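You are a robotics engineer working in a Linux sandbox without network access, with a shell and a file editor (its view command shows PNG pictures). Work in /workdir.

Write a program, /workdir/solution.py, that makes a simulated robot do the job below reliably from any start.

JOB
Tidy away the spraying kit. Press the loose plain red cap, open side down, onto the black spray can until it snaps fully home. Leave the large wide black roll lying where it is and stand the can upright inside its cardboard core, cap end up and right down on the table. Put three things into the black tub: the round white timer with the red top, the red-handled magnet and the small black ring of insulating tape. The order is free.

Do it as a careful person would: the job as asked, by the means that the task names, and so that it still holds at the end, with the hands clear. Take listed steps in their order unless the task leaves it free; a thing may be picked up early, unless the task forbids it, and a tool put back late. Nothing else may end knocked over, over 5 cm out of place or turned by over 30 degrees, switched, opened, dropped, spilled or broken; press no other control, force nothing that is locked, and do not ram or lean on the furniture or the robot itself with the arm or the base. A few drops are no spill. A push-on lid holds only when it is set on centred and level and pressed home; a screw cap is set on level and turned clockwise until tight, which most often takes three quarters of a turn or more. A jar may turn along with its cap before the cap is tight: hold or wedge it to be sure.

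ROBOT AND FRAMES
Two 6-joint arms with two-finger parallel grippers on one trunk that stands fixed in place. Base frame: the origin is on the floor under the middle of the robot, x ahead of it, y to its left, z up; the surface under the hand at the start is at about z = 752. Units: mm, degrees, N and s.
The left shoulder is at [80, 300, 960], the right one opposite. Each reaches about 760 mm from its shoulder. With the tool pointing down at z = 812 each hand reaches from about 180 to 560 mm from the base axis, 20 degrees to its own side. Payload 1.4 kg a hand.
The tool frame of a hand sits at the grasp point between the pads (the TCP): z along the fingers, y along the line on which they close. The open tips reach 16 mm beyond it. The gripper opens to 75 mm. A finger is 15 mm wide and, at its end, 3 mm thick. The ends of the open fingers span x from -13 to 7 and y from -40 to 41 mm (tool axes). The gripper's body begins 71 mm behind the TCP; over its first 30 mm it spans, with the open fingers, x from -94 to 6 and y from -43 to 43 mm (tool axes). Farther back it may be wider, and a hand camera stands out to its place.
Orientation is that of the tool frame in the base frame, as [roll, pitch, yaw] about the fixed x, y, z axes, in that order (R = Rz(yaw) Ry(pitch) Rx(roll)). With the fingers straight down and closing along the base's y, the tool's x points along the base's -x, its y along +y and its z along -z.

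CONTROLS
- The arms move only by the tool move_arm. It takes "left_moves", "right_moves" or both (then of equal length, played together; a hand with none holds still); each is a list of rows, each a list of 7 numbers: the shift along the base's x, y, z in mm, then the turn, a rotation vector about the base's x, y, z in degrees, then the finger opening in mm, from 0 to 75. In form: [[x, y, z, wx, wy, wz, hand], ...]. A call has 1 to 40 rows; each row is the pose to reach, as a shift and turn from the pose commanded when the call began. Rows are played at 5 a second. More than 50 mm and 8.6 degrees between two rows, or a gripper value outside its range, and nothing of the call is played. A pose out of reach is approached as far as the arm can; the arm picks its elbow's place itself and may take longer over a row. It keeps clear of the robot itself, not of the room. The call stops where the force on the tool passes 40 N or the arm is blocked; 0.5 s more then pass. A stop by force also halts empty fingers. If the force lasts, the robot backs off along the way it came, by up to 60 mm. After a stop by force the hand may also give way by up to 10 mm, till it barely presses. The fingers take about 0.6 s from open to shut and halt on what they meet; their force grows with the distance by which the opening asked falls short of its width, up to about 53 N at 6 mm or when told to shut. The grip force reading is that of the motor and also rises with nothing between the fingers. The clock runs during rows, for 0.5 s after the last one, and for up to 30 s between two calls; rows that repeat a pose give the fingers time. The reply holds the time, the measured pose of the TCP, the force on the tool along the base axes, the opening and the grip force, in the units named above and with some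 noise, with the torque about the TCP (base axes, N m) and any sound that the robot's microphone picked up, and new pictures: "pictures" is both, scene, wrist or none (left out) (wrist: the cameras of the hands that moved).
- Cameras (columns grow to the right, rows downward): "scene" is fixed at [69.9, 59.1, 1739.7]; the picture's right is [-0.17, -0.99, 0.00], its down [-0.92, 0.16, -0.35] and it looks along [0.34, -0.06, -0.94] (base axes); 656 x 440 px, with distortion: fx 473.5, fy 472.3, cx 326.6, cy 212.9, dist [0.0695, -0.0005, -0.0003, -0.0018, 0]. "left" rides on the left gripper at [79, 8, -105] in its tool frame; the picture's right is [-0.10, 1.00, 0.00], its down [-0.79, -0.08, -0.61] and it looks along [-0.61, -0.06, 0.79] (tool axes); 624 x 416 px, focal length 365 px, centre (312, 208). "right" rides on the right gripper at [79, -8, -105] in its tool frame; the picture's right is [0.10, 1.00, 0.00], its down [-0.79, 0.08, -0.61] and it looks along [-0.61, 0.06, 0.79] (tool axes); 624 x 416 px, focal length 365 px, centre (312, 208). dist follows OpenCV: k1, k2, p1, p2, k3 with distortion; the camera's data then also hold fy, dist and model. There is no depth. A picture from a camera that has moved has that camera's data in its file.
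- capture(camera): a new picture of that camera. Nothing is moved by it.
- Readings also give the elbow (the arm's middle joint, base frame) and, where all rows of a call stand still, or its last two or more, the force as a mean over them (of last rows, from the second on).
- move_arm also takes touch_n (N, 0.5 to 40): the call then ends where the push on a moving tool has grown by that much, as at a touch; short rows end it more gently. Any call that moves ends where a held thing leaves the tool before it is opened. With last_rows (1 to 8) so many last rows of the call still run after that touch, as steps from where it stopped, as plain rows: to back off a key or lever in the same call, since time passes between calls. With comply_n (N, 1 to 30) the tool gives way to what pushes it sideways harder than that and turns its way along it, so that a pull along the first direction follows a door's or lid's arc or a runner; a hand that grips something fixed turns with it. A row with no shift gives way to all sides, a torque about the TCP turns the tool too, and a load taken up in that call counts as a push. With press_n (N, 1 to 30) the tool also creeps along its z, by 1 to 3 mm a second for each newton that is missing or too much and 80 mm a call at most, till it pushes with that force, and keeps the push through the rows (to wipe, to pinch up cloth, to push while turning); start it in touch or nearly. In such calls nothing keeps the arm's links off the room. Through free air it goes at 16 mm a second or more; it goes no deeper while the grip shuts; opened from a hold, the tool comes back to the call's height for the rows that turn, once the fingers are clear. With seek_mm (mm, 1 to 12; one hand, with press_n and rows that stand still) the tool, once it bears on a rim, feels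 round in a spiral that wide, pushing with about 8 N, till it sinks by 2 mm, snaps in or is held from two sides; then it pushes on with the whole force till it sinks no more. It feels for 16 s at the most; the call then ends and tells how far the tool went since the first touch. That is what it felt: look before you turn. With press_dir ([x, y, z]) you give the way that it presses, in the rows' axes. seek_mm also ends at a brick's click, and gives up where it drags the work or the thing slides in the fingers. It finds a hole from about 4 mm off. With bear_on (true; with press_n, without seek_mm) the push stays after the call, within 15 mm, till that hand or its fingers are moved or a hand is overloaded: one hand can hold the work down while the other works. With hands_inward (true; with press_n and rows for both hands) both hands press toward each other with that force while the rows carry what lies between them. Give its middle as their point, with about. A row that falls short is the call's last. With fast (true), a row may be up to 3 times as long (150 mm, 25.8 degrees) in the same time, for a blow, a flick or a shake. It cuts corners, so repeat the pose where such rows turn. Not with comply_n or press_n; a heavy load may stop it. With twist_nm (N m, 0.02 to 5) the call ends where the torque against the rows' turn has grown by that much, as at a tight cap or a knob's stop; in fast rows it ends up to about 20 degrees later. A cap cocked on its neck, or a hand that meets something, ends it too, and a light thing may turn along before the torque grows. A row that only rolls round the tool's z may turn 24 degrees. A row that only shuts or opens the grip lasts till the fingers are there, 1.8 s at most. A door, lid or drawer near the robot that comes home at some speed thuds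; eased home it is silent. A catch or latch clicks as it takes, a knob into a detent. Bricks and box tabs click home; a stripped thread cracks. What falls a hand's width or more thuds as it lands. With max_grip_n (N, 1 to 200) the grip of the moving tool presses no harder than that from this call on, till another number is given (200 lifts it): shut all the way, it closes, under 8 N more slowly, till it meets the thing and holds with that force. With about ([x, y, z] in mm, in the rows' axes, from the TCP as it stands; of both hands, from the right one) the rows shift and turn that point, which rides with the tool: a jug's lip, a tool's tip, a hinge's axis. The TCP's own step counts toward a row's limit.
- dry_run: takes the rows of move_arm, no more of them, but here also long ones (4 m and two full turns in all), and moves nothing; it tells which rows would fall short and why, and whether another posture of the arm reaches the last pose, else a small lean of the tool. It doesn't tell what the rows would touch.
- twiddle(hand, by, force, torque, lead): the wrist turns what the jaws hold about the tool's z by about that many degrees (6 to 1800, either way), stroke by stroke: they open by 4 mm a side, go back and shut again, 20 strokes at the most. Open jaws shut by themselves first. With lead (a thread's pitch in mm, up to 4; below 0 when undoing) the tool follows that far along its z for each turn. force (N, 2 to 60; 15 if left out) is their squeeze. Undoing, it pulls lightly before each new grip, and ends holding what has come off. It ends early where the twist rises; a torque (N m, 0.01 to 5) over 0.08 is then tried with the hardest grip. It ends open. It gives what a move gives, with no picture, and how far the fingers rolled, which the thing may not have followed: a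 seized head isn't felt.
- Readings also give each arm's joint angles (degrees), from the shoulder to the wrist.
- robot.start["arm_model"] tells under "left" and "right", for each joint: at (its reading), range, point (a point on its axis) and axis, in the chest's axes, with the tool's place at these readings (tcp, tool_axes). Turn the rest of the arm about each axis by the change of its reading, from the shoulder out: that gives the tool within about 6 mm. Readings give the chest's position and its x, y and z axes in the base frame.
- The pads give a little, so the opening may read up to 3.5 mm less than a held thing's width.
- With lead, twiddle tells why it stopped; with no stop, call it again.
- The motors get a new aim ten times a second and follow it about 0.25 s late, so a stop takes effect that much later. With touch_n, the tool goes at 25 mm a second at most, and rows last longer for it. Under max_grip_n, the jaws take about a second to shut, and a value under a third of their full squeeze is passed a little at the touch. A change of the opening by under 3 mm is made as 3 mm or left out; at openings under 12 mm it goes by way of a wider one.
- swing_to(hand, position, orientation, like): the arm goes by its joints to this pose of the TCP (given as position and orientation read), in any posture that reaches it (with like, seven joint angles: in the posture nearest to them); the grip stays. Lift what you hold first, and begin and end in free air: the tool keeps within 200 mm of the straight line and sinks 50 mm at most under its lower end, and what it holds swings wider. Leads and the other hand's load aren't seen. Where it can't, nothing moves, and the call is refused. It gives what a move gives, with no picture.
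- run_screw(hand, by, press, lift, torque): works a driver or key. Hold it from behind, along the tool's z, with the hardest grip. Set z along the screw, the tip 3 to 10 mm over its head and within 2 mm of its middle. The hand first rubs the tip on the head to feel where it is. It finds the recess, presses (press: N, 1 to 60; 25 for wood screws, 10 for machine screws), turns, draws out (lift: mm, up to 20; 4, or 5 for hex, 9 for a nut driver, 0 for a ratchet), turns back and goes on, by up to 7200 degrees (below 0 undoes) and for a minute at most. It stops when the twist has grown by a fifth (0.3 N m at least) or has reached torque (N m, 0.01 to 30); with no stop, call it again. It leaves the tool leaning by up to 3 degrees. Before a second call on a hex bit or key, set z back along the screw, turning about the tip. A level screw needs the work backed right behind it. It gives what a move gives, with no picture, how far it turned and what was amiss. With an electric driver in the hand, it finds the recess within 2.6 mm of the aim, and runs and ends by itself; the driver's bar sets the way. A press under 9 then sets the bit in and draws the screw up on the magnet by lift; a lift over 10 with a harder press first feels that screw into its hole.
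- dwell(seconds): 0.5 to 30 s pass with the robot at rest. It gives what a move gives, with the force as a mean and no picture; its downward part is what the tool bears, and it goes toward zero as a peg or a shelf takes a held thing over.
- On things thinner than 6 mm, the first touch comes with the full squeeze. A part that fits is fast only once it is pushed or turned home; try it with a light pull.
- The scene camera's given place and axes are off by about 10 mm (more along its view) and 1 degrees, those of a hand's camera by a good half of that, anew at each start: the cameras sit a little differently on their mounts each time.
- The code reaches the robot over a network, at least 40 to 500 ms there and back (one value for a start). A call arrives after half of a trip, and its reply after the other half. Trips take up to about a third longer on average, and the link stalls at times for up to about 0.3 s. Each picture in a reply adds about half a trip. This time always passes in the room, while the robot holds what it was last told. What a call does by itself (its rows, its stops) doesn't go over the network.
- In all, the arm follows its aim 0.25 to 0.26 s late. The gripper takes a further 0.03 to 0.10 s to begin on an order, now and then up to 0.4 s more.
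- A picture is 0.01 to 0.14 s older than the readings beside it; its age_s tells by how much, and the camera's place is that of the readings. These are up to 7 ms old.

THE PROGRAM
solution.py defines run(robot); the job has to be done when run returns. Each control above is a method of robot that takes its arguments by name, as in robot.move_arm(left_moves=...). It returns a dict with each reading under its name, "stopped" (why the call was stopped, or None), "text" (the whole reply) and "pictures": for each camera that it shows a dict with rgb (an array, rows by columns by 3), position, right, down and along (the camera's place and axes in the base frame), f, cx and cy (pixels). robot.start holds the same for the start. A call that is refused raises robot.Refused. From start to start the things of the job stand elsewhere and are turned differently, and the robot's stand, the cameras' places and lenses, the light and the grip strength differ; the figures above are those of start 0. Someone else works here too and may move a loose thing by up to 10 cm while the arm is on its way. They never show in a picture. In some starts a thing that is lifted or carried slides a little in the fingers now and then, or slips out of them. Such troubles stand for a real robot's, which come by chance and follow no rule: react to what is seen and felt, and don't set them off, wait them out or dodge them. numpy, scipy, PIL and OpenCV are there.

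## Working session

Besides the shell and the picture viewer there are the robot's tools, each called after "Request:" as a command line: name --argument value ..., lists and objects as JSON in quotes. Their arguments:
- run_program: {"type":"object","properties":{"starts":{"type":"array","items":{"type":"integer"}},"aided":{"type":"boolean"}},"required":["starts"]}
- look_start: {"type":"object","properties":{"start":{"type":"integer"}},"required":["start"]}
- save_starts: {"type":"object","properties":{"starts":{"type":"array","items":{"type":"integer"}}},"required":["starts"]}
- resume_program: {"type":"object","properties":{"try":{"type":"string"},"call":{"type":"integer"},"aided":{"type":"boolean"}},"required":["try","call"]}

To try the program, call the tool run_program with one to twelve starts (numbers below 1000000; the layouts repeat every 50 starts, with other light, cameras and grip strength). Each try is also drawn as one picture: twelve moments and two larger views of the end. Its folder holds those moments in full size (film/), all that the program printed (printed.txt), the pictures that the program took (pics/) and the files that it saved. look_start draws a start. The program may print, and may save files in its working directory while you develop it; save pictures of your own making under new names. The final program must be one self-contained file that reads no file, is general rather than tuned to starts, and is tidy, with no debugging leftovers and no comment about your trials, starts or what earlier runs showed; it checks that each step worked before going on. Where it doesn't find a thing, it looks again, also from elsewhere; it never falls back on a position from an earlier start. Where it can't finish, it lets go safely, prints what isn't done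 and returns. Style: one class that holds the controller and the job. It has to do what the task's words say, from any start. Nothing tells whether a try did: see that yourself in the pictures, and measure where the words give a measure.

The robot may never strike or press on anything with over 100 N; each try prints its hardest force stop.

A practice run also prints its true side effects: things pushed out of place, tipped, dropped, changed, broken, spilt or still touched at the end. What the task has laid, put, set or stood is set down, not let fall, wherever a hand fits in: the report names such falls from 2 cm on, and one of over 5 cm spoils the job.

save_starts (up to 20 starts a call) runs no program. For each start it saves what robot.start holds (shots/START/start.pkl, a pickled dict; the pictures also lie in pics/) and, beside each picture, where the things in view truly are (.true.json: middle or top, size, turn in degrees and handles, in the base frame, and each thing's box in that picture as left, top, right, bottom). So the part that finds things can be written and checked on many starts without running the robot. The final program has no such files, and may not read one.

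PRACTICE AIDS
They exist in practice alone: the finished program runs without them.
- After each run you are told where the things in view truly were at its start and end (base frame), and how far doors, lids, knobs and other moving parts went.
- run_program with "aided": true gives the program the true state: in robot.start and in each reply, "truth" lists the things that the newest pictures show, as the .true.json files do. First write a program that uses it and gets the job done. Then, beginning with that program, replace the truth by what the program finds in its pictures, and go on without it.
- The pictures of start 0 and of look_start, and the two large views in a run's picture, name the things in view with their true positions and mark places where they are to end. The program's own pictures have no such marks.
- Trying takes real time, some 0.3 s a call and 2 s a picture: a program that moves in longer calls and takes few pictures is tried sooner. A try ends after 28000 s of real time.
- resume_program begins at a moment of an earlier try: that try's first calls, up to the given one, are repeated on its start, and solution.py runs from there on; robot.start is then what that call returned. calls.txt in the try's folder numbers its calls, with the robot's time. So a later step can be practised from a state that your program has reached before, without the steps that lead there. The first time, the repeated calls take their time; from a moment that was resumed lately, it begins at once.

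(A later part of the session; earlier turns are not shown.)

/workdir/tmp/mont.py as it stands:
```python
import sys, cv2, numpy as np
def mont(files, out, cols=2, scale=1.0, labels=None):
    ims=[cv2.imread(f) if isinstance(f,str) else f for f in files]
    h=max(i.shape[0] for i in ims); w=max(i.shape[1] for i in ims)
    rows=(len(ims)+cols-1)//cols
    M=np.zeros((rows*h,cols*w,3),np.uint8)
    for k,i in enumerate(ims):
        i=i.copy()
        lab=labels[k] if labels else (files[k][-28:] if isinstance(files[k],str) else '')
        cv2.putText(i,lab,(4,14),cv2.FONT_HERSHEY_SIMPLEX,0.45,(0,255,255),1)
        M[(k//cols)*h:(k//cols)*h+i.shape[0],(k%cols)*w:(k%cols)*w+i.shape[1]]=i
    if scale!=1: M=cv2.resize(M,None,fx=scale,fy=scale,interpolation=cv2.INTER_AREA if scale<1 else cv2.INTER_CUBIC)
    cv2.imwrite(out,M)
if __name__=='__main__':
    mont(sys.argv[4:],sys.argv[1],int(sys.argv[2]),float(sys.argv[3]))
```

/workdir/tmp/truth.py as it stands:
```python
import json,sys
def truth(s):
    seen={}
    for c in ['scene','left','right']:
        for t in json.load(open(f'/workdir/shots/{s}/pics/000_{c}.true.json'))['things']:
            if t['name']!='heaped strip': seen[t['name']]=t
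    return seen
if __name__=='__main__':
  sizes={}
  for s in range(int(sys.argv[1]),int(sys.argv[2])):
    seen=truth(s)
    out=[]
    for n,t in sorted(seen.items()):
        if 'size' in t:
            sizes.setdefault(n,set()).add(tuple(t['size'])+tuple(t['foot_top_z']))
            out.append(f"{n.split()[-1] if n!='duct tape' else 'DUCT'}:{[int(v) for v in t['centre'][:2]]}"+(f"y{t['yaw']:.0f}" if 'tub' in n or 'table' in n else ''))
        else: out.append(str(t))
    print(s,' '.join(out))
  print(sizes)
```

```bash
cd /workdir; sed -i "s/else: out.append(str(t))/elif t['name']!='dial': out.append(str(t))/" tmp/truth.py; python3 tmp/truth.py 20 40; python3 tmp/mont.py tmp/m1.png 4 0.7 shots/{20..39}/pics/000_scene.png; python3 - <<'EOF'
import pickle, numpy as np
for s in range(40):
    d=pickle.load(open(f'shots/{s}/start.pkl','rb'))
    p=d['pictures']['scene']
    print(s, p['position'].round(), p['along'].round(2), p['f'], p['rgb'].shape[:2], p.get('model'), np.round(p.get('dist',0),2)[:2], d['pictures']['left']['f'], d['pictures']['right']['f'],d['pictures']['left'].get('dist'), d['left_position'], d['chest position'][2])
EOF
```

```text
20 tape:[439, 193] timer:[641, 163] pen:[325, -320] magnet:[528, -226] tub:[654, -22]y128 can:[324, -158] table:[735, 350]y-90
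21 tape:[369, 270] timer:[578, 242] lid:[470, 120] pen:[375, -270] magnet:[486, -131] tub:[630, 41]y79 can:[361, -66] table:[785, 400]y-90
22 tape:[493, 213] timer:[691, 153] pen:[375, -320] magnet:[442, -386] tub:[638, 30]y178 can:[497, -157] table:[785, 350]y-90
23 DUCT:[569, -37] tape:[616, 249] timer:[756, 324] lid:[520, 220] pen:[425, -170] magnet:[573, -268] tub:[746, 125]y-84 can:[384, 32] table:[835, 500]y-90
24 DUCT:[457, -288] tape:[265, 209] timer:[503, 189] pen:[275, -320] magnet:[344, -401] tub:[557, 4]y12 can:[303, -122] table:[685, 350]y-90
25 DUCT:[472, -326] tape:[406, 199] timer:[561, 164] pen:[275, -320] magnet:[361, -362] tub:[640, 3]y-109 can:[375, -156] table:[685, 350]y-90
26 tape:[330, 136] timer:[560, 138] pen:[325, -320] magnet:[470, -233] tub:[713, 52]y30 can:[363, -142] table:[735, 350]y-90
27 tape:[482, 320] timer:[685, 290] lid:[420, 170] pen:[325, -220] magnet:[485, -188] tub:[651, 96]y-57 can:[476, 39] table:[735, 450]y-90
28 DUCT:[271, -497] tape:[420, -120] timer:[569, -228] lid:[346, -177] magnet:[100, -569] tub:[429, -373]y13 can:[236, -194] table:[767, -202]y-135
29 DUCT:[508, -243] tape:[416, 195] timer:[537, 177] pen:[325, -320] magnet:[431, -394] tub:[660, 89]y-81 can:[399, -190] table:[735, 350]y-90
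30 tape:[496, 245] timer:[657, 240] lid:[470, 120] pen:[375, -270] magnet:[483, -191] tub:[722, 1]y101 can:[435, -74] table:[785, 400]y-90
31 tape:[418, 228] timer:[645, 168] lid:[470, 120] pen:[375, -270] magnet:[524, -205] tub:[627, -22]y2 can:[437, -10] table:[785, 400]y-90
32 tape:[466, 181] timer:[565, 134] pen:[375, -320] magnet:[574, -354] tub:[769, 96]y-81 can:[442, -172] table:[785, 350]y-90
33 DUCT:[672, -147] tape:[529, 315] timer:[689, 298] lid:[570, 170] pen:[475, -220] magnet:[606, -276] tub:[723, 71]y-27 can:[441, -39] table:[885, 450]y-90
34 DUCT:[515, -150] tape:[540, 265] timer:[550, 120] lid:[470, 120] pen:[375, -270] magnet:[508, -329] tub:[741, 56]y140 can:[331, -59] table:[785, 400]y-90
35 DUCT:[503, -206] tape:[317, 185] timer:[644, 170] pen:[325, -320] magnet:[433, -323] tub:[729, -8]y170 can:[453, -28] table:[735, 350]y-90
36 tape:[339, 110] timer:[707, 106] pen:[325, -370] magnet:[492, -243] tub:[736, -54]y-91 can:[336, -95] table:[735, 300]y-90
37 tape:[339, 305] timer:[552, 341] lid:[420, 220] pen:[325, -170] magnet:[503, -235] tub:[748, 160]y81 can:[317, 115] table:[735, 500]y-90
38 DUCT:[552, 323] tape:[228, 525] timer:[408, 675] lid:[247, 417] pen:[456, 74] magnet:[456, 176] tub:[472, 485]y-29 tub:[732, 258]y-49 can:[300, 181] tub:[721, 509]y-47 table:[272, 838]y-45
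39 tape:[387, 155] timer:[493, 196] pen:[375, -320] magnet:[524, -182] tub:[699, 22]y-66 can:[388, -53] table:[785, 350]y-90
{'insulating tape': {(62.0, 62.0, 19.0, 750.0, 769.0)}, 'kitchen timer': {(62.0, 62.0, 34.0, 750.0, 784.0)}, 'marker pen': {(135.0, 20.0, 18.0, 750.0, 768.0)}, 'pick-up magnet': {(42.0, 42.0, 71.0, 750.0, 821.0)}, 'plastic tub': {(170.0, 115.0, 85.0, 750.0, 835.0)}, 'spray can': {(66.0, 66.0, 179.0, 750.0, 929.0)}, 'work table': {(1700.0, 970.0, 750.0, 0.0, 750.0)}, 'lid': {(66.0, 66.0, 51.0, 750.0, 801.0)}, 'duct tape': {(115.0, 115.0, 48.0, 750.0, 798.0)}, 'reject tub': {(150.0, 105.0, 50.0, 750.0, 800.0)}, 'top-up tub': {(150.0, 105.0, 50.0, 750.0, 800.0)}}
0 [  70.   59. 1740.] [ 0.34 -0.06 -0.94] 473.5 (440, 656) radial [ 0.07 -0.  ] 365.1 365.1 None [397.4, 299.2, 885.1] 960.0
1 [ 509. -333. 2130.] [-0.    0.18 -0.98] 598.8 (440, 656) radial [ 0.07 -0.  ] 365.1 365.1 None [397.1, 303.4, 885.0] 959.9
2 [ 256. -137. 1770.] [ 0.18  0.07 -0.98] 359.8 (440, 656) radial [ 0.07 -0.  ] 365.1 365.1 None [398.0, 300.0, 885.9] 960.0
3 [ 450.   91. 1769.] [-0.04 -0.1  -0.99] 474.2 (440, 656) radial [ 0.07 -0.  ] 365.1 365.1 None [399.2, 300.2, 885.8] 959.9
4 [ 365. -353. 2097.] [ 0.09  0.25 -0.96] 598.8 (440, 656) radial [ 0.07 -0.  ] 365.1 365.1 None [396.6, 300.1, 885.3] 959.9
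5 [ 412. -223. 1881.] [-0.1   0.1  -0.99] 452.9 (440, 656) radial [ 0.07 -0.  ] 365.1 365.1 None [399.0, 300.1, 896.2] 960.1
6 [ 281.   72. 1743.] [ 0.25 -0.15 -0.96] 443.3 (440, 656) radial [ 0.07 -0.  ] 365.1 365.1 None [393.3, 299.6, 889.4] 959.9
7 [ 762.  -96. 1722.] [-0.32  0.18 -0.93] 463.5 (440, 656) radial [ 0.07 -0.  ] 365.1 365.1 None [398.2, 302.3, 885.4] 960.0
8 [ 256.  -26. 1749.] [ 0.19  0.01 -0.98] 459.9 (440, 656) radial [ 0.07 -0.  ] 365.1 365.1 None [397.0, 303.8, 886.0] 960.0
9 [ 443. -116. 1769.] [-0.05  0.15 -0.99] 511.6 (440, 656) radial [ 0.07 -0.  ] 365.1 365.1 None [398.0, 299.0, 884.9] 960.1
10 [ 298.  -84. 1802.] [ 0.18  0.05 -0.98] 336.1 (440, 656) radial [ 0.07 -0.  ] 365.1 365.1 None [394.1, 297.0, 890.8] 959.8
11 [ 506.  -76. 1785.] [-0.12  0.15 -0.98] 566.2 (440, 656) radial [ 0.07 -0.  ] 365.1 365.1 None [396.3, 297.9, 885.0] 960.0
12 [ 282.    5. 1763.] [ 0.22 -0.01 -0.97] 540.3 (440, 656) radial [ 0.07 -0.  ] 365.1 365.1 None [395.8, 300.2, 885.6] 960.0
13 [ 687.   69. 2100.] [-0.22 -0.11 -0.97] 598.8 (440, 656) radial [ 0.07 -0.  ] 365.1 365.1 None [395.8, 303.0, 885.0] 960.0
14 [ 133.   -2. 1742.] [ 0.34 -0.   -0.94] 410.1 (440, 656) radial [ 0.07 -0.  ] 365.1 365.1 None [396.5, 299.5, 884.4] 960.0
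15 [ 426. -284. 1728.] [-0.11  0.29 -0.95] 546.8 (440, 656) radial [ 0.07 -0.  ] 365.1 365.1 None [397.5, 303.4, 885.1] 960.2
16 [  86. -123. 1763.] [ 0.36  0.14 -0.92] 404.2 (440, 656) radial [ 0.07 -0.  ] 365.1 365.1 None [393.2, 299.5, 888.7] 960.0
17 [ 167.   93. 1754.] [ 0.32 -0.09 -0.94] 546.3 (440, 656) radial [ 0.07 -0.  ] 365.1 365.1 None [393.7, 299.2, 890.7] 960.0
18 [ 588.  134. 2117.] [-0.17 -0.14 -0.97] 598.8 (440, 656) radial [ 0.07 -0.  ] 365.1 365.1 None [399.2, 301.0, 885.4] 960.0
19 [ 267.   40. 1730.] [ 0.25 -0.05 -0.97] 465.9 (440, 656) radial [ 0.07 -0.  ] 365.1 365.1 None [398.2, 300.4, 884.5] 959.9
20 [ 262.   74. 1787.] [ 0.18 -0.17 -0.97] 474.2 (440, 656) radial [ 0.07 -0.  ] 365.1 365.1 None [396.5, 300.0, 884.9] 959.9
21 [ 309.   -2. 1777.] [ 0.13 -0.   -0.99] 392.0 (440, 656) radial [ 0.07 -0.  ] 365.1 365.1 None [397.9, 300.1, 885.8] 960.1
22 [ 798. -348. 2054.] [-0.25  0.27 -0.93] 598.8 (440, 656) radial [ 0.07 -0.  ] 365.1 365.1 None [396.8, 300.1, 885.7] 960.2
23 [ 466.  -82. 1849.] [-0.03  0.14 -0.99] 470.0 (440, 656) radial [ 0.07 -0.  ] 365.1 365.1 None [393.3, 302.5, 890.7] 960.1
24 [ 462. -331. 1748.] [-0.14  0.28 -0.95] 462.3 (440, 656) radial [ 0.07 -0.  ] 365.1 365.1 None [393.2, 299.8, 891.9] 959.9
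25 [ 355.  189. 1745.] [ 0.03 -0.25 -0.97] 529.7 (440, 656) radial [ 0.07 -0.  ] 365.1 365.1 None [397.0, 299.7, 884.6] 960.0
26 [ 330.  -58. 1797.] [ 0.12  0.03 -0.99] 370.2 (440, 656) radial [ 0.07 -0.  ] 365.1 365.1 None [398.7, 302.5, 886.2] 959.9
27 [ 560. -237. 1752.] [-0.09  0.3  -0.95] 588.8 (440, 656) radial [ 0.07 -0.  ] 365.1 365.1 None [398.0, 299.9, 884.8] 960.1
28 [ 665. -248. 1850.] [-0.38  0.1  -0.92] 519.7 (440, 656) radial [ 0.07 -0.  ] 365.1 365.1 None [395.2, 297.5, 888.3] 960.0
29 [ 424. -218. 2136.] [-0.02  0.11 -0.99] 598.8 (440, 656) radial [ 0.07 -0.  ] 365.1 365.1 None [397.9, 298.2, 884.7] 960.1
30 [ 448. -174. 1741.] [ 0.01  0.26 -0.97] 556.0 (440, 656) radial [ 0.07 -0.  ] 365.1 365.1 None [397.6, 301.1, 885.9] 959.9
31 [ 351.  200. 1716.] [ 0.1  -0.24 -0.96] 474.9 (440, 656) radial [ 0.07 -0.  ] 365.1 365.1 None [398.3, 301.3, 885.7] 960.0
32 [ 296.  134. 1739.] [ 0.2  -0.19 -0.96] 521.6 (440, 656) radial [ 0.07 -0.  ] 365.1 365.1 None [397.3, 301.1, 885.7] 960.1
33 [ 530. -237. 1747.] [-0.08  0.26 -0.96] 440.4 (440, 656) radial [ 0.07 -0.  ] 365.1 365.1 None [397.1, 297.2, 885.2] 960.1
34 [ 657.  227. 1758.] [-0.24 -0.3  -0.92] 478.8 (440, 656) radial [ 0.07 -0.  ] 365.1 365.1 None [398.3, 301.5, 884.5] 959.9
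35 [ 326.  118. 1753.] [ 0.16 -0.16 -0.97] 502.6 (440, 656) radial [ 0.07 -0.  ] 365.1 365.1 None [398.1, 298.7, 884.6] 960.0
36 [ 163.    3. 1761.] [ 0.32 -0.01 -0.95] 372.3 (440, 656) radial [ 0.07 -0.  ] 365.1 365.1 None [397.0, 300.9, 885.3] 960.0
37 [ 506. -278. 1745.] [-0.08  0.36 -0.93] 468.2 (440, 656) radial [ 0.07 -0.  ] 365.1 365.1 None [397.6, 299.5, 885.0] 959.8
38 [ 628.  324. 1898.] [-0.3  -0.09 -0.95] 521.9 (440, 656) radial [ 0.07 -0.  ] 365.1 365.1 None [398.3, 300.9, 885.4] 960.2
39 [ 261.   56. 1743.] [ 0.24 -0.08 -0.97] 441.1 (440, 656) radial [ 0.07 -0.  ] 365.1 365.1 None [398.0, 297.2, 885.9] 959.8
```

View /workdir/tmp/m1.png

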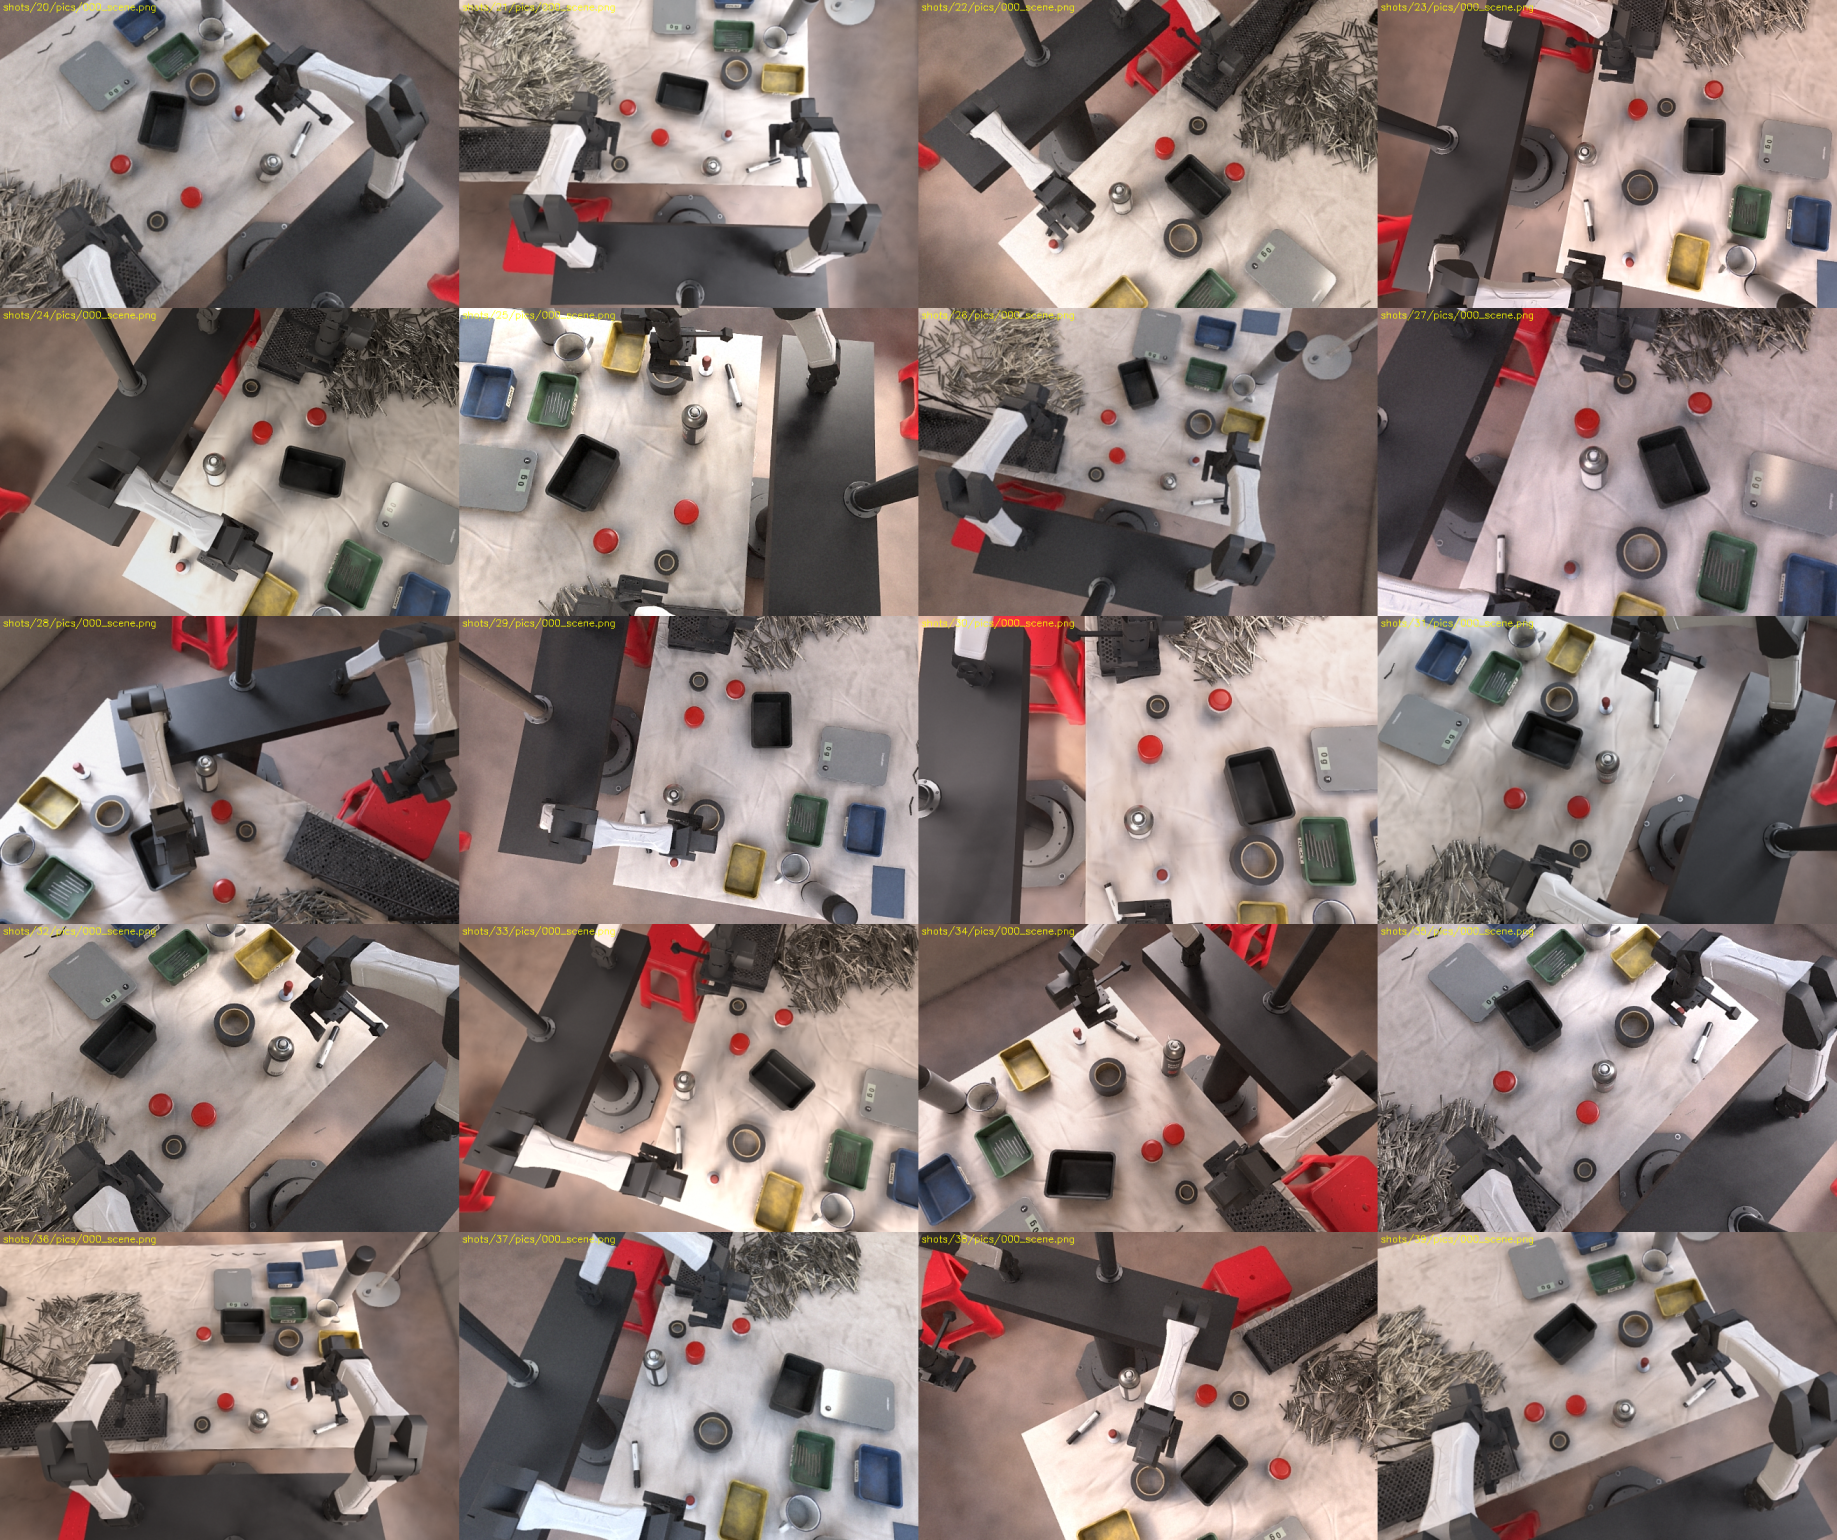

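```bash
cd /workdir; mkdir -p dev; cat > dev/kin.py <<'EOF'
import numpy as np
from scipy.spatial.transform import Rotation as Rot
def rx(a): c,s=np.cos(a),np.sin(a); return np.array([[1,0,0],[0,c,-s],[0,s,c]])
def ry(a): c,s=np.cos(a),np.sin(a); return np.array([[c,0,s],[0,1,0],[-s,0,c]])
def rz(a): c,s=np.cos(a),np.sin(a); return np.array([[c,-s,0],[s,c,0],[0,0,1]])
D=np.pi/180
SG={'left':1,'right':-1}
L1=264.; FA=245.; FB=60.; W1=74.; W2=166.4; OFF=43.9
RANGE=np.array([[-148,173],[-88,118],[2,175],[-88,88],[2,178],[-118,118]],float)
def six(q): q=list(q); return np.array(q[:2]+q[3:],float)
def frames(hand,q):
    g=SG[hand]; q=np.asarray(q)*D
    R=rz(-g*q[0]); p0=np.array([60.,300.*g,960.])
    p1=p0+R@[20,0,0]; R=R@ry(q[1]); p2=p1+R@[0,0,L1]; R=R@ry(q[2]); p3=p2+R@[-FB,0,FA]
    R=R@ry(q[3]); p4=p3+R@[0,0,W1]; R=R@rx(-g*(q[4]-np.pi/2)); R=R@rz(-g*q[5])
    return [p0,p1,p2,p3,p4,p4+R@[OFF,0,W2]],R
def fk(hand,q):
    P,R=frames(hand,q); return P[-1],R
def ik(hand,p,R):
    g=SG[hand]; w=np.asarray(p)-R@[OFF,0,W2]-[60,300*g,960]
    a=np.arctan2(w[1],w[0]); M=rz(-a)@R
    pitch=np.arctan2(M[0,2],M[2,2]); 
    if pitch<-np.pi/3: pitch+=2*np.pi
    b=np.arcsin(np.clip(-M[1,2],-1,1))
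    N=rx(-b)@ry(-pitch)@M; c=np.arctan2(N[1,0],N[0,0])
    r=np.hypot(w[0],w[1])-20-W1*np.sin(pitch); z=w[2]-W1*np.cos(pitch)
    L2=np.hypot(FA,FB); d2=r*r+z*z; ce=(d2-L1*L1-L2*L2)/(2*L1*L2)
    if abs(ce)>1: return None
    e=np.arccos(ce); q2=np.arctan2(r,z)-np.arctan2(L2*np.sin(e),L1+L2*np.cos(e)); q3=e+np.arctan2(FB,FA)
    return np.array([-g*a,q2,q3,pitch-q2-q3,np.pi/2-g*b,-g*c])/D
def ok(q,m=2): return q is not None and bool(np.all(q>RANGE[:,0]+m) and np.all(q<RANGE[:,1]-m))
def toolR(az,tilt,roll=0):
    return rz(az*D)@ry(np.pi-tilt*D)@rz(roll*D)
def rpy(o): return Rot.from_euler('xyz',o,degrees=True).as_matrix()
EOF
python3 - <<'EOF'
import sys; sys.path.insert(0,'dev')
from kin import *
import pickle
for s in (0,5,6,10):
    d=pickle.load(open(f'shots/{s}/start.pkl','rb'))
    for h in SG:
        q=six(d['arm_model'][h]['at']); p,R=fk(h,q)
        Rm=rpy(d[h+'_orientation'])
        print(s,h,(p-d[h+'_position']).round(1),np.degrees(Rot.from_matrix(R@Rm.T).as_rotvec()).round(2),(ik(h,p,R)-q).round(3))
        c=d['pictures'][h]
        print('   cam',(Rm.T@(c['position']-d[h+'_position'])).round(1),(Rm.T@np.array([c['right'],c['down'],c['along']]).T).T.round(3).tolist())
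# reach table
for z in (765,780,800,850,900,950,1000):
    row=[]
    for t in range(-30,100,15):
        rs=[r for r in range(50,800,5) if ok(ik('left',[60+r,300,z],toolR(0,t)))]
        row.append(f"{t}:{min(rs)}-{max(rs)}" if rs else f"{t}:-")
    print(z,' '.join(row))
EOF
python3 tmp/mont.py tmp/m1.png 3 1 shots/{3,5,8}/pics/000_right.png shots/{38,16,9}/pics/000_left.png
```

```text
0 left [ 0.1 -0.1 -0.1] [0.   0.04 0.01] [-0.  0.  0.  0.  0. -0.]
   cam [  78.5    5.9 -105. ] [[-0.097, 0.995, -0.001], [-0.787, -0.078, -0.612], [-0.609, -0.058, 0.791]]
0 right [ 0.3 -0.1 -0.2] [-0.04  0.04 -0.01] [-0. -0.  0.  0.  0. -0.]
   cam [  78.2   -8.4 -104.6] [[0.098, 0.995, -0.001], [-0.787, 0.077, -0.612], [-0.609, 0.06, 0.791]]
5 left [ 0.2  0.2 -0. ] [-0.02  0.05  0.01] [-0. -0. -0.  0.  0. -0.]
   cam [  78.2    6.3 -105. ] [[-0.097, 0.995, 0.001], [-0.788, -0.076, -0.611], [-0.608, -0.06, 0.792]]
5 right [ 0.1 -0.1  0. ] [-0.01 -0.02  0.03] [-0.  0.  0. -0.  0. -0.]
   cam [  78.6   -8.4 -105. ] [[0.099, 0.995, -0.0], [-0.787, 0.078, -0.612], [-0.609, 0.06, 0.791]]
6 left [-0.  -0.1  0.1] [-0.02 -0.01 -0.01] [-0. -0.  0. -0.  0. -0.]
   cam [  78.9    6.3 -105.1] [[-0.098, 0.995, -0.001], [-0.786, -0.077, -0.613], [-0.61, -0.059, 0.79]]
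6 right [ 0.2  0.  -0.1] [0.03 0.05 0.03] [ 0.  0.  0. -0.  0.  0.]
   cam [  78.4   -8.6 -104.9] [[0.098, 0.995, -0.001], [-0.787, 0.077, -0.612], [-0.609, 0.061, 0.791]]
10 left [ 0.1  0.1 -0. ] [-0.03 -0.05 -0.01] [-0. -0.  0. -0.  0. -0.]
   cam [  78.7    6.6 -104.6] [[-0.097, 0.995, -0.0], [-0.787, -0.077, -0.612], [-0.609, -0.06, 0.791]]
10 right [-0.1 -0.1 -0.1] [-0.01  0.05  0.05] [ 0.  0. -0.  0.  0.  0.]
   cam [  78.4   -8.6 -104.9] [[0.099, 0.995, -0.001], [-0.788, 0.077, -0.611], [-0.608, 0.061, 0.792]]
765 -30:50-350 -15:50-425 0:60-490 15:120-550 30:190-615 45:255-675 60:315-720 75:465-745 90:590-750
780 -30:50-345 -15:50-420 0:50-485 15:110-550 30:185-615 45:255-670 60:300-720 75:450-750 90:580-755
800 -30:50-335 -15:50-415 0:50-485 15:85-545 30:165-610 45:245-670 60:300-720 75:430-750 90:575-760
850 -30:50-305 -15:50-390 0:50-470 15:50-535 30:70-600 45:185-665 60:290-720 75:350-755 90:540-770
900 -30:50-250 -15:50-355 0:50-445 15:50-520 30:50-585 45:120-655 60:185-710 75:325-755 90:480-775
950 -30:85-110 -15:50-285 0:50-410 15:50-495 30:50-565 45:90-635 60:160-700 75:220-745 90:350-775
1000 -30:- -15:- 0:110-335 15:75-460 30:60-540 45:90-615 60:125-680 75:200-735 90:305-765
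```

View /workdir/tmp/m1.png

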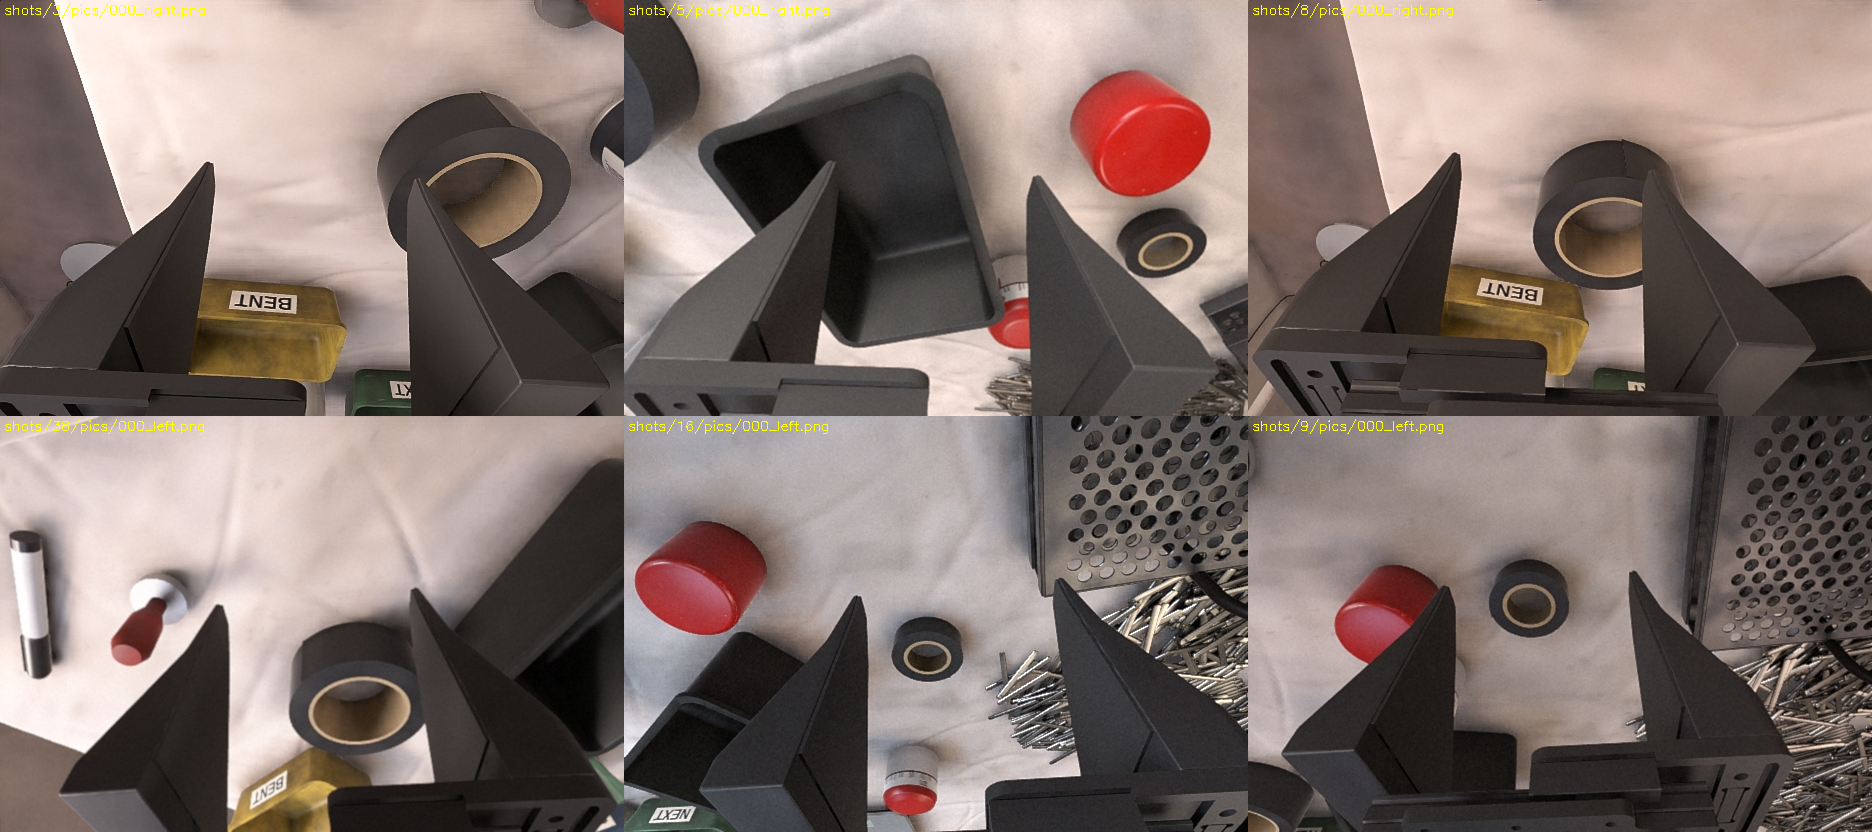

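```bash
cd /workdir; cat > dev/base.py <<'EOF'
import pickle, time
class Dev:
    def __init__(s,robot):
        s.r=robot; s.last=robot.start; s.log=[('start',{},robot.start)]; s.open={h:robot.start[h+'_opening'] for h in SG}
    def call(s,name,**k):
        r=getattr(s.r,name)(**k); s.log.append((name,k,dict(r)))
        if 'left_position' in r or 'right_position' in r: s.last={**s.last,**r}
        return r
    def pose(s,h): return np.array(s.last[h+'_position']),rpy(s.last[h+'_orientation'])
    def shift(s,h,d,w=(0,0,0),op=None,step=40,hold=0,**k):
        if op is not None: s.open[h]=op
        d=np.array(d,float); w=np.array(w,float)
        n=int(max(1,np.ceil(np.linalg.norm(d)/step),np.ceil(np.linalg.norm(w)/7)))
        rows=[[*(d*i/n),*(w*i/n),s.open[h]] for i in range(1,n+1)]
        rows+=[rows[-1]]*hold
        return s.call('move_arm',**{h+'_moves':[[float(v) for v in r] for r in rows]},**k)
    def goto(s,h,p,R,op=None,n=1,**k):
        for i in range(n):
            p0,R0=s.pose(h)
            r=s.shift(h,np.array(p)-p0,np.degrees(Rot.from_matrix(R@R0.T).as_rotvec()),op,**(k if i==n-1 else {}))
            p1,R1=s.pose(h)
            print(h,'goto',np.round(p),'err',(p1-p).round(1),np.degrees(Rot.from_matrix(R1@R.T).as_rotvec()).round(1),'F',r[h+'_wrist_force'],r['stopped'])
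        return r
    def az(s,h,p): return np.degrees(np.arctan2(p[1]-300*SG[h],p[0]-60))
    def save(s): pickle.dump(s.log,open('log.pkl','wb'))
EOF
cat > dev/e1.py <<'EOF'
def run(robot):
    d=Dev(robot)
    print([m for m in dir(robot) if not m.startswith('_')])
    import os; print(os.getcwd(), os.path.exists('/workdir/dev/kin.py'))
    try:
        L,Rr='left','right'
        r=d.shift(L,[0,0,100],pictures='wrist'); print(r['text'])
        for p,t in [((330,200,980),10),((370,120,960),0),((370,120,850),0),((370,120,830),30),((258,174,800),0),((258,174,900),0),((500,150,900),20),((620,150,850),45),((500,50,950),30),((560,0,930),45),((400,100,1020),30)]:
            d.goto(L,p,toolR(d.az(L,p),t),n=2,pictures='wrist')
        d.goto(L,(350,350,1000),toolR(0,20),n=1)
        for v in (1,1,1,1,-1,-1,-1,-1,-1,-1,3,3,-3,-3):
            r=d.shift(L,[v,v,v]); print(v,r['left_position'],r['left_orientation'],r['left_wrist_force'])
        for o in (60,40,20,0):
            r=d.shift(L,[0,0,0],op=o,pictures='wrist'); print(r['left_opening'],r['left_grasp_force'])
        d.shift(Rr,[0,0,120],pictures='wrist')
        for p,t in [((432,-310,850),10),((500,-220,900),10),((545,-215,860),30),((300,-200,1000),15),((292,-91,1000),10),((270,-115,990),40),((235,-145,930),70)]:
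            d.goto(Rr,p,toolR(d.az(Rr,p),t),n=2,pictures='wrist')
        r=d.call('capture',camera='scene'); print(r['text'], r.keys())
        r=d.call('dry_run',right_moves=[[600,0,0,0,0,0,75]]); print(r['text'], r.keys())
    finally:
        d.save()
EOF
cat dev/kin.py dev/base.py dev/e1.py > solution.py
```

```text
(no output)
```

Request:
run_program --starts '[0]' --aided true

```text
start 0: the program ran to its end; ended at 64 s after 59 calls; force stops 0; side effects: none; picture: runs/003_start0/film.png
truly, at the start (base frame, mm): spray can middle [292.0, -91.0, 839.0], turned 32.0 degrees; work table middle [685.0, 350.0, 375.0], turned -90.0 degrees; insulating tape middle [258.0, 174.0, 759.0], turned -113.0 degrees; plastic tub middle [557.0, -21.0, 792.0], turned 8.0 degrees; pick-up magnet middle [432.0, -310.0, 785.0], turned 126.0 degrees; kitchen timer middle [657.0, 138.0, 767.0], turned 176.0 degrees; heaped strip middle [472.0, 355.0, 756.0], turned -54.0 degrees; heaped strip middle [478.0, 359.0, 758.0], turned -36.0 degrees; heaped strip middle [478.0, 376.0, 760.0], turned -15.0 degrees; heaped strip middle [465.0, 381.0, 756.0], turned -30.0 degrees; heaped strip middle [438.0, 401.0, 758.0], turned -58.0 degrees; heaped strip middle [482.0, 365.0, 756.0], turned 56.0 degrees; heaped strip middle [473.0, 370.0, 751.0], turned -52.0 degrees; heaped strip middle [475.0, 378.0, 752.0], turned -43.0 degrees; marker pen middle [275.0, -320.0, 759.0], turned -70.0 degrees; heaped strip middle [476.0, 390.0, 754.0], turned -37.0 degrees
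truly, at the end (base frame, mm): spray can middle [292.0, -91.0, 839.0], turned 32.0 degrees; work table middle [685.0, 350.0, 375.0], turned -90.0 degrees; insulating tape middle [258.0, 174.0, 759.0], turned -113.0 degrees; plastic tub middle [557.0, -21.0, 792.0], turned 8.0 degrees; pick-up magnet middle [432.0, -310.0, 785.0], turned 126.0 degrees; kitchen timer middle [657.0, 138.0, 767.0], turned 176.0 degrees; marker pen middle [275.0, -320.0, 759.0], turned -70.0 degrees; heaped strip middle [441.0, 444.0, 773.0], turned -74.0 degrees; heaped strip middle [438.0, 401.0, 758.0], turned -58.0 degrees; heaped strip middle [433.0, 449.0, 771.0], turned -74.0 degrees; heaped strip middle [439.0, 447.0, 768.0], turned -77.0 degrees; heaped strip middle [454.0, 425.0, 766.0], turned -13.0 degrees; heaped strip middle [450.0, 435.0, 764.0], turned -45.0 degrees; heaped strip middle [465.0, 381.0, 756.0], turned -30.0 degrees; heaped strip middle [417.0, 447.0, 753.0], turned -85.0 degrees; heaped strip middle [448.0, 411.0, 753.0], turned -24.0 degrees
truly, parts that move: dial turns from 0 (shut) to 355 (open) degrees: 0 at the start, 0 to 0 on the way, 0 at the end; digital scale tare button slides from 0 (shut) to 2 (open) mm: -0 at the start, -0 to -0 on the way, -0 at the end
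 None
1 [350.0, 353.6, 1004.2] [179.5, 20.7, -179.5] [-1.9, -0.2, -1.3]
1 [350.0, 354.2, 1003.3] [179.5, 20.5, -179.6] [-2.6, -1.4, -1.2]
1 [350.8, 355.4, 1004.9] [179.6, 20.4, -179.5] [-1.2, -0.8, -0.8]
1 [351.7, 356.7, 1005.3] [179.6, 20.4, -179.5] [-2.6, -1.5, -1.0]
-1 [351.8, 356.2, 1005.3] [179.6, 20.4, -179.6] [0.3, -1.3, 0.9]
-1 [351.6, 355.6, 1005.2] [179.6, 20.4, -179.7] [2.0, 0.3, 1.9]
-1 [350.3, 355.1, 1003.4] [179.6, 20.1, -179.7] [1.7, 1.7, 1.7]
-1 [348.8, 353.8, 1001.6] [179.7, 19.8, -179.8] [2.0, 1.3, 2.0]
-1 [347.4, 353.6, 999.9] [179.7, 19.7, -179.8] [2.9, 1.2, 1.7]
-1 [346.6, 351.7, 999.3] [179.8, 19.7, -179.8] [3.2, 1.9, 2.6]
3 [347.7, 352.9, 1000.4] [179.7, 19.9, -179.7] [-4.5, -0.4, -4.6]
3 [352.3, 355.7, 1004.9] [179.6, 20.4, -179.6] [-2.9, -0.7, -2.4]
-3 [351.5, 354.8, 1003.8] [179.6, 20.2, -179.7] [2.1, 0.1, -1.0]
-3 [347.5, 351.8, 999.1] [179.8, 19.8, -179.8] [2.6, 1.7, 3.3]
60.0 0.1
39.9 0.0
20.1 0.1
0.0 41.0
right goto [ 432 -310  850] err [3.3 1.4 7.9] [-0.1 -0.6  0.3] F [-3.8, -0.9, 0.9] None
right goto [ 432 -310  850] err [ 0.6 -0.1 -0.6] [-0.  -0.2  0. ] F [3.8, 0.1, 2.0] None
right goto [ 500 -220  900] err [-4.2 -2.  -1.1] [ 0.1  0.4 -0.6] F [-9.2, -2.3, -1.8] None
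right goto [ 500 -220  900] err [ 2.9  0.3 -0.1] [ 0.  -0.1 -0.3] F [6.5, 1.2, 1.8] None
right goto [ 545 -215  860] err [-1.  2. -6.] [-0.3  1.4  0.2] F [7.6, 0.8, 0.0] None
right goto [ 545 -215  860] err [-0.1  1.  -1.6] [-0.1  0.2  0.1] F [5.0, 1.8, -0.9] None
right goto [ 300 -200 1000] err [ 3.8 -1.8  4. ] [ 0.4 -1.4  0.5] F [2.0, -0.2, -0.2] None
right goto [ 300 -200 1000] err [-0.3 -0.6  3.3] [ 0.4 -0.5 -0.3] F [1.3, -0.3, 1.5] None
right goto [ 292  -91 1000] err [-3.4  0.6 -4.3] [-0.6  0.7 -0.3] F [-4.5, -4.9, -4.5] None
right goto [ 292  -91 1000] err [-1.  -0.3 -2.6] [-0.5  0.4 -0. ] F [-2.2, -0.9, -1.5] None
right goto [ 270 -115  990] err [0.9 1.5 4.1] [ 0.2 -0.1 -0. ] F [2.7, 2.2, 3.5] None
right goto [ 270 -115  990] err [-0.6 -0.1  0.4] [ 0.1 -0.   0.1] F [1.1, 0.5, 3.5] None
right goto [ 235 -145  930] err [ 0.  -1.4  1.1] [-0.2 -0.  -0.3] F [-0.2, 3.3, 3.5] None
right goto [ 235 -145  930] err [0.2 0.3 0.2] [ 0.1 -0.3  0.2] F [-3.2, 0.4, -0.9] None
taken dict_keys(['stopped', 'text', 'taken', 'truth', 'pictures'])
right hand would fall short: row 1 (row 1: the arm is stretched; short by 78.0 mm and 0.0 degrees; no clear posture reaches the last pose from here) dict_keys(['stopped', 'text', 'right hand would fall short', 'truth', 'pictures'])
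```

```bash
cd /workdir; ls runs/003_start0 runs/003_start0/pics | head -30; head -50 runs/003_start0/printed.txt; ls runs/003_start0/pics/*left.png > tmp/l.txt; python3 tmp/mont.py tmp/m1.png 3 1 $(sed -n 2,13p tmp/l.txt); python3 tmp/mont.py tmp/m2.png 3 1 $(sed -n 14,17p tmp/l.txt) $(ls runs/003_start0/pics/*right.png | tail -7) $(ls runs/003_start0/pics/*scene.png | tail -1)
```

```text
runs/003_start0:
calls.txt
film
film.png
log.pkl
pics
printed.txt
solution.py

runs/003_start0/pics:
000_left.json
000_left.png
000_right.json
000_right.png
000_scene.json
000_scene.png
001_left.json
001_left.png
003_left.json
003_left.png
005_left.json
005_left.png
008_left.json
008_left.png
010_left.json
010_left.png
013_left.json
013_left.png
015_left.json
015_left.png
['Refused', 'start']
/workdir/runs/003_start0 True
clock: 1.2
left_position: [395.8, 298.7, 980.2]
left_orientation: [179.8, -0.7, 179.4]
left_wrist_force: [-4.9, 0.4, -3.6]
left_moment: [0.06, -0.06, 0.0]
left_opening: 75.0
left_grasp_force: 0.0
left_joint angles: [0.4, 25.0, 0.0, 74.2, 81.6, 90.2, -0.3]
left_elbow: [191.0, 299.0, 1198.9]
right_position: [396.9, -303.3, 884.5]
right_orientation: [-179.7, 0.1, 180.0]
right_wrist_force: [0.0, 0.4, 0.4]
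right_moment: [-0.01, -0.03, 0.0]
right_opening: 75.0
right_grasp_force: 0.1
right_joint angles: [-0.4, 26.7, 0.0, 93.4, 59.8, 90.3, -0.3]
right_elbow: [198.9, -301.2, 1195.9]
left joints allow a turn about the tool's z of: [120.0, -120.0]
chest position: [0.1, 0.1, 960.0]
chest axes: [[1.0, 0.0, 0.0], [0.0, 1.0, 0.0], [0.0, 0.0, 1.0]]
left goto [330 200 980] err [ 1.3 -0.8  5. ] [-0.3 -0.1 -0.2] F [2.9, -0.4, 1.0] None
left goto [330 200 980] err [-0.3 -0.2  0.3] [-0.2  0.1 -0.2] F [5.8, -1.8, 1.3] None
left goto [370 120 960] err [-1.5  2.1  1.9] [-0.2 -0.9  0.4] F [-7.9, 4.2, -2.9] None
left goto [370 120 960] err [ 0.9 -0.1  0. ] [ 0.1 -0.   0.3] F [-4.4, 2.4, -2.5] None
left goto [370 120 850] err [ 4.7 -3.6  4.2] [-0.2 -0.6  0. ] F [-0.3, -0.6, 2.9] None
left goto [370 120 850] err [-1.7  1.4 -4.2] [ 0.3  0.4 -0.3] F [3.8, -2.2, 1.9] None
left goto [370 120 830] err [-2.   0.3 -3.1] [ 0.5  0.8 -0.2] F [5.4, -3.0, -1.4] None
left goto [370 120 830] err [-1.4  0.9 -1.7] [ 0.1  0.4 -0. ] F [3.3, -2.8, -1.1] None
left goto [258 174 800] err [ 6.4 -1.2  5.4] [-1.2 -1.9  0.1] F [0.6, 1.2, 0.8] None
left goto [258 174 800] err [-3.7  2.  -1.6] [ 0.4  0.8 -0.1] F [-1.6, 1.2, 1.3] None
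left goto [258 174 900] err [-3.2  2.3 -4.8] [ 0.6  1.1 -0.2] F [-0.6, 1.0, -2.9] None
left goto [258 174 900] err [ 0.  -0.4 -0.1] [-0.1 -0.2  0.1] F [0.8, 1.8, -2.1] None
left goto [500 150 900] err [ 0.8 -3.1  5.6] [ 0.1 -0.8 -0.2] F [-8.5, 3.4, -1.8] None
left goto [500 150 900] err [ 1.8 -0.3  2.2] [-0.2 -0.3  0.1] F [-1.3, 0.6, 1.1] None
left goto [620 150 850] err [-0.7 -1.6  1.3] [-0.4 -0.  -0.1] F [-5.9, 1.4, 2.2] None
left goto [620 150 850] err [-1.1  0.6 -2.1] [0.1 0.3 0.4] F [-4.8, 1.9, 0.5] None
left goto [500  50 950] err [  1.2   4.8 -14.3] [0.6 1.2 0.1] F [5.2, -2.9, -0.9] None
left goto [500  50 950] err [ 0.3  0.  -0.4] [ 0.1 -0.  -0.2] F [-3.8, 3.1, -3.8] None
left goto [560   0 930] err [-0.7 -0.9 15.9] [-0.5 -1.   0.2] F [1.7, 0.8, 1.9] None
left goto [560   0 930] err [ 0.6 -1.6  2.3] [-0.4 -0.5  0.1] F [2.7, -1.9, 1.2] None
left goto [ 400  100 1020] err [ 2.2 -2.9 -5.8] [-0.   0.3 -0.5] F [1.6, -1.2, -0.1] None
left goto [ 400  100 1020] err [-0.8 -0.1 -3.1] [ 0.2  0.5 -0.1] F [1.6, -0.8, 0.7] None
left goto [ 350  350 1000] err [0.2 3.2 4.4] [ 0.6 -0.8  0.7] F [3.3, 0.2, 1.7] None
1 [350.0, 353.6, 1004.2] [179.5, 20.7, -179.5] [-1.9, -0.2, -1.3]
1 [350.0, 354.2, 1003.3] [179.5, 20.5, -179.6] [-2.6, -1.4, -1.2]
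1 [350.8, 355.4, 1004.9] [179.6, 20.4, -179.5] [-1.2, -0.8, -0.8]
1 [351.7, 356.7, 1005.3] [179.6, 20.4, -179.5] [-2.6, -1.5, -1.0]
-1 [351.8, 356.2, 1005.3] [179.6, 20.4, -179.6] [0.3, -1.3, 0.9]
```

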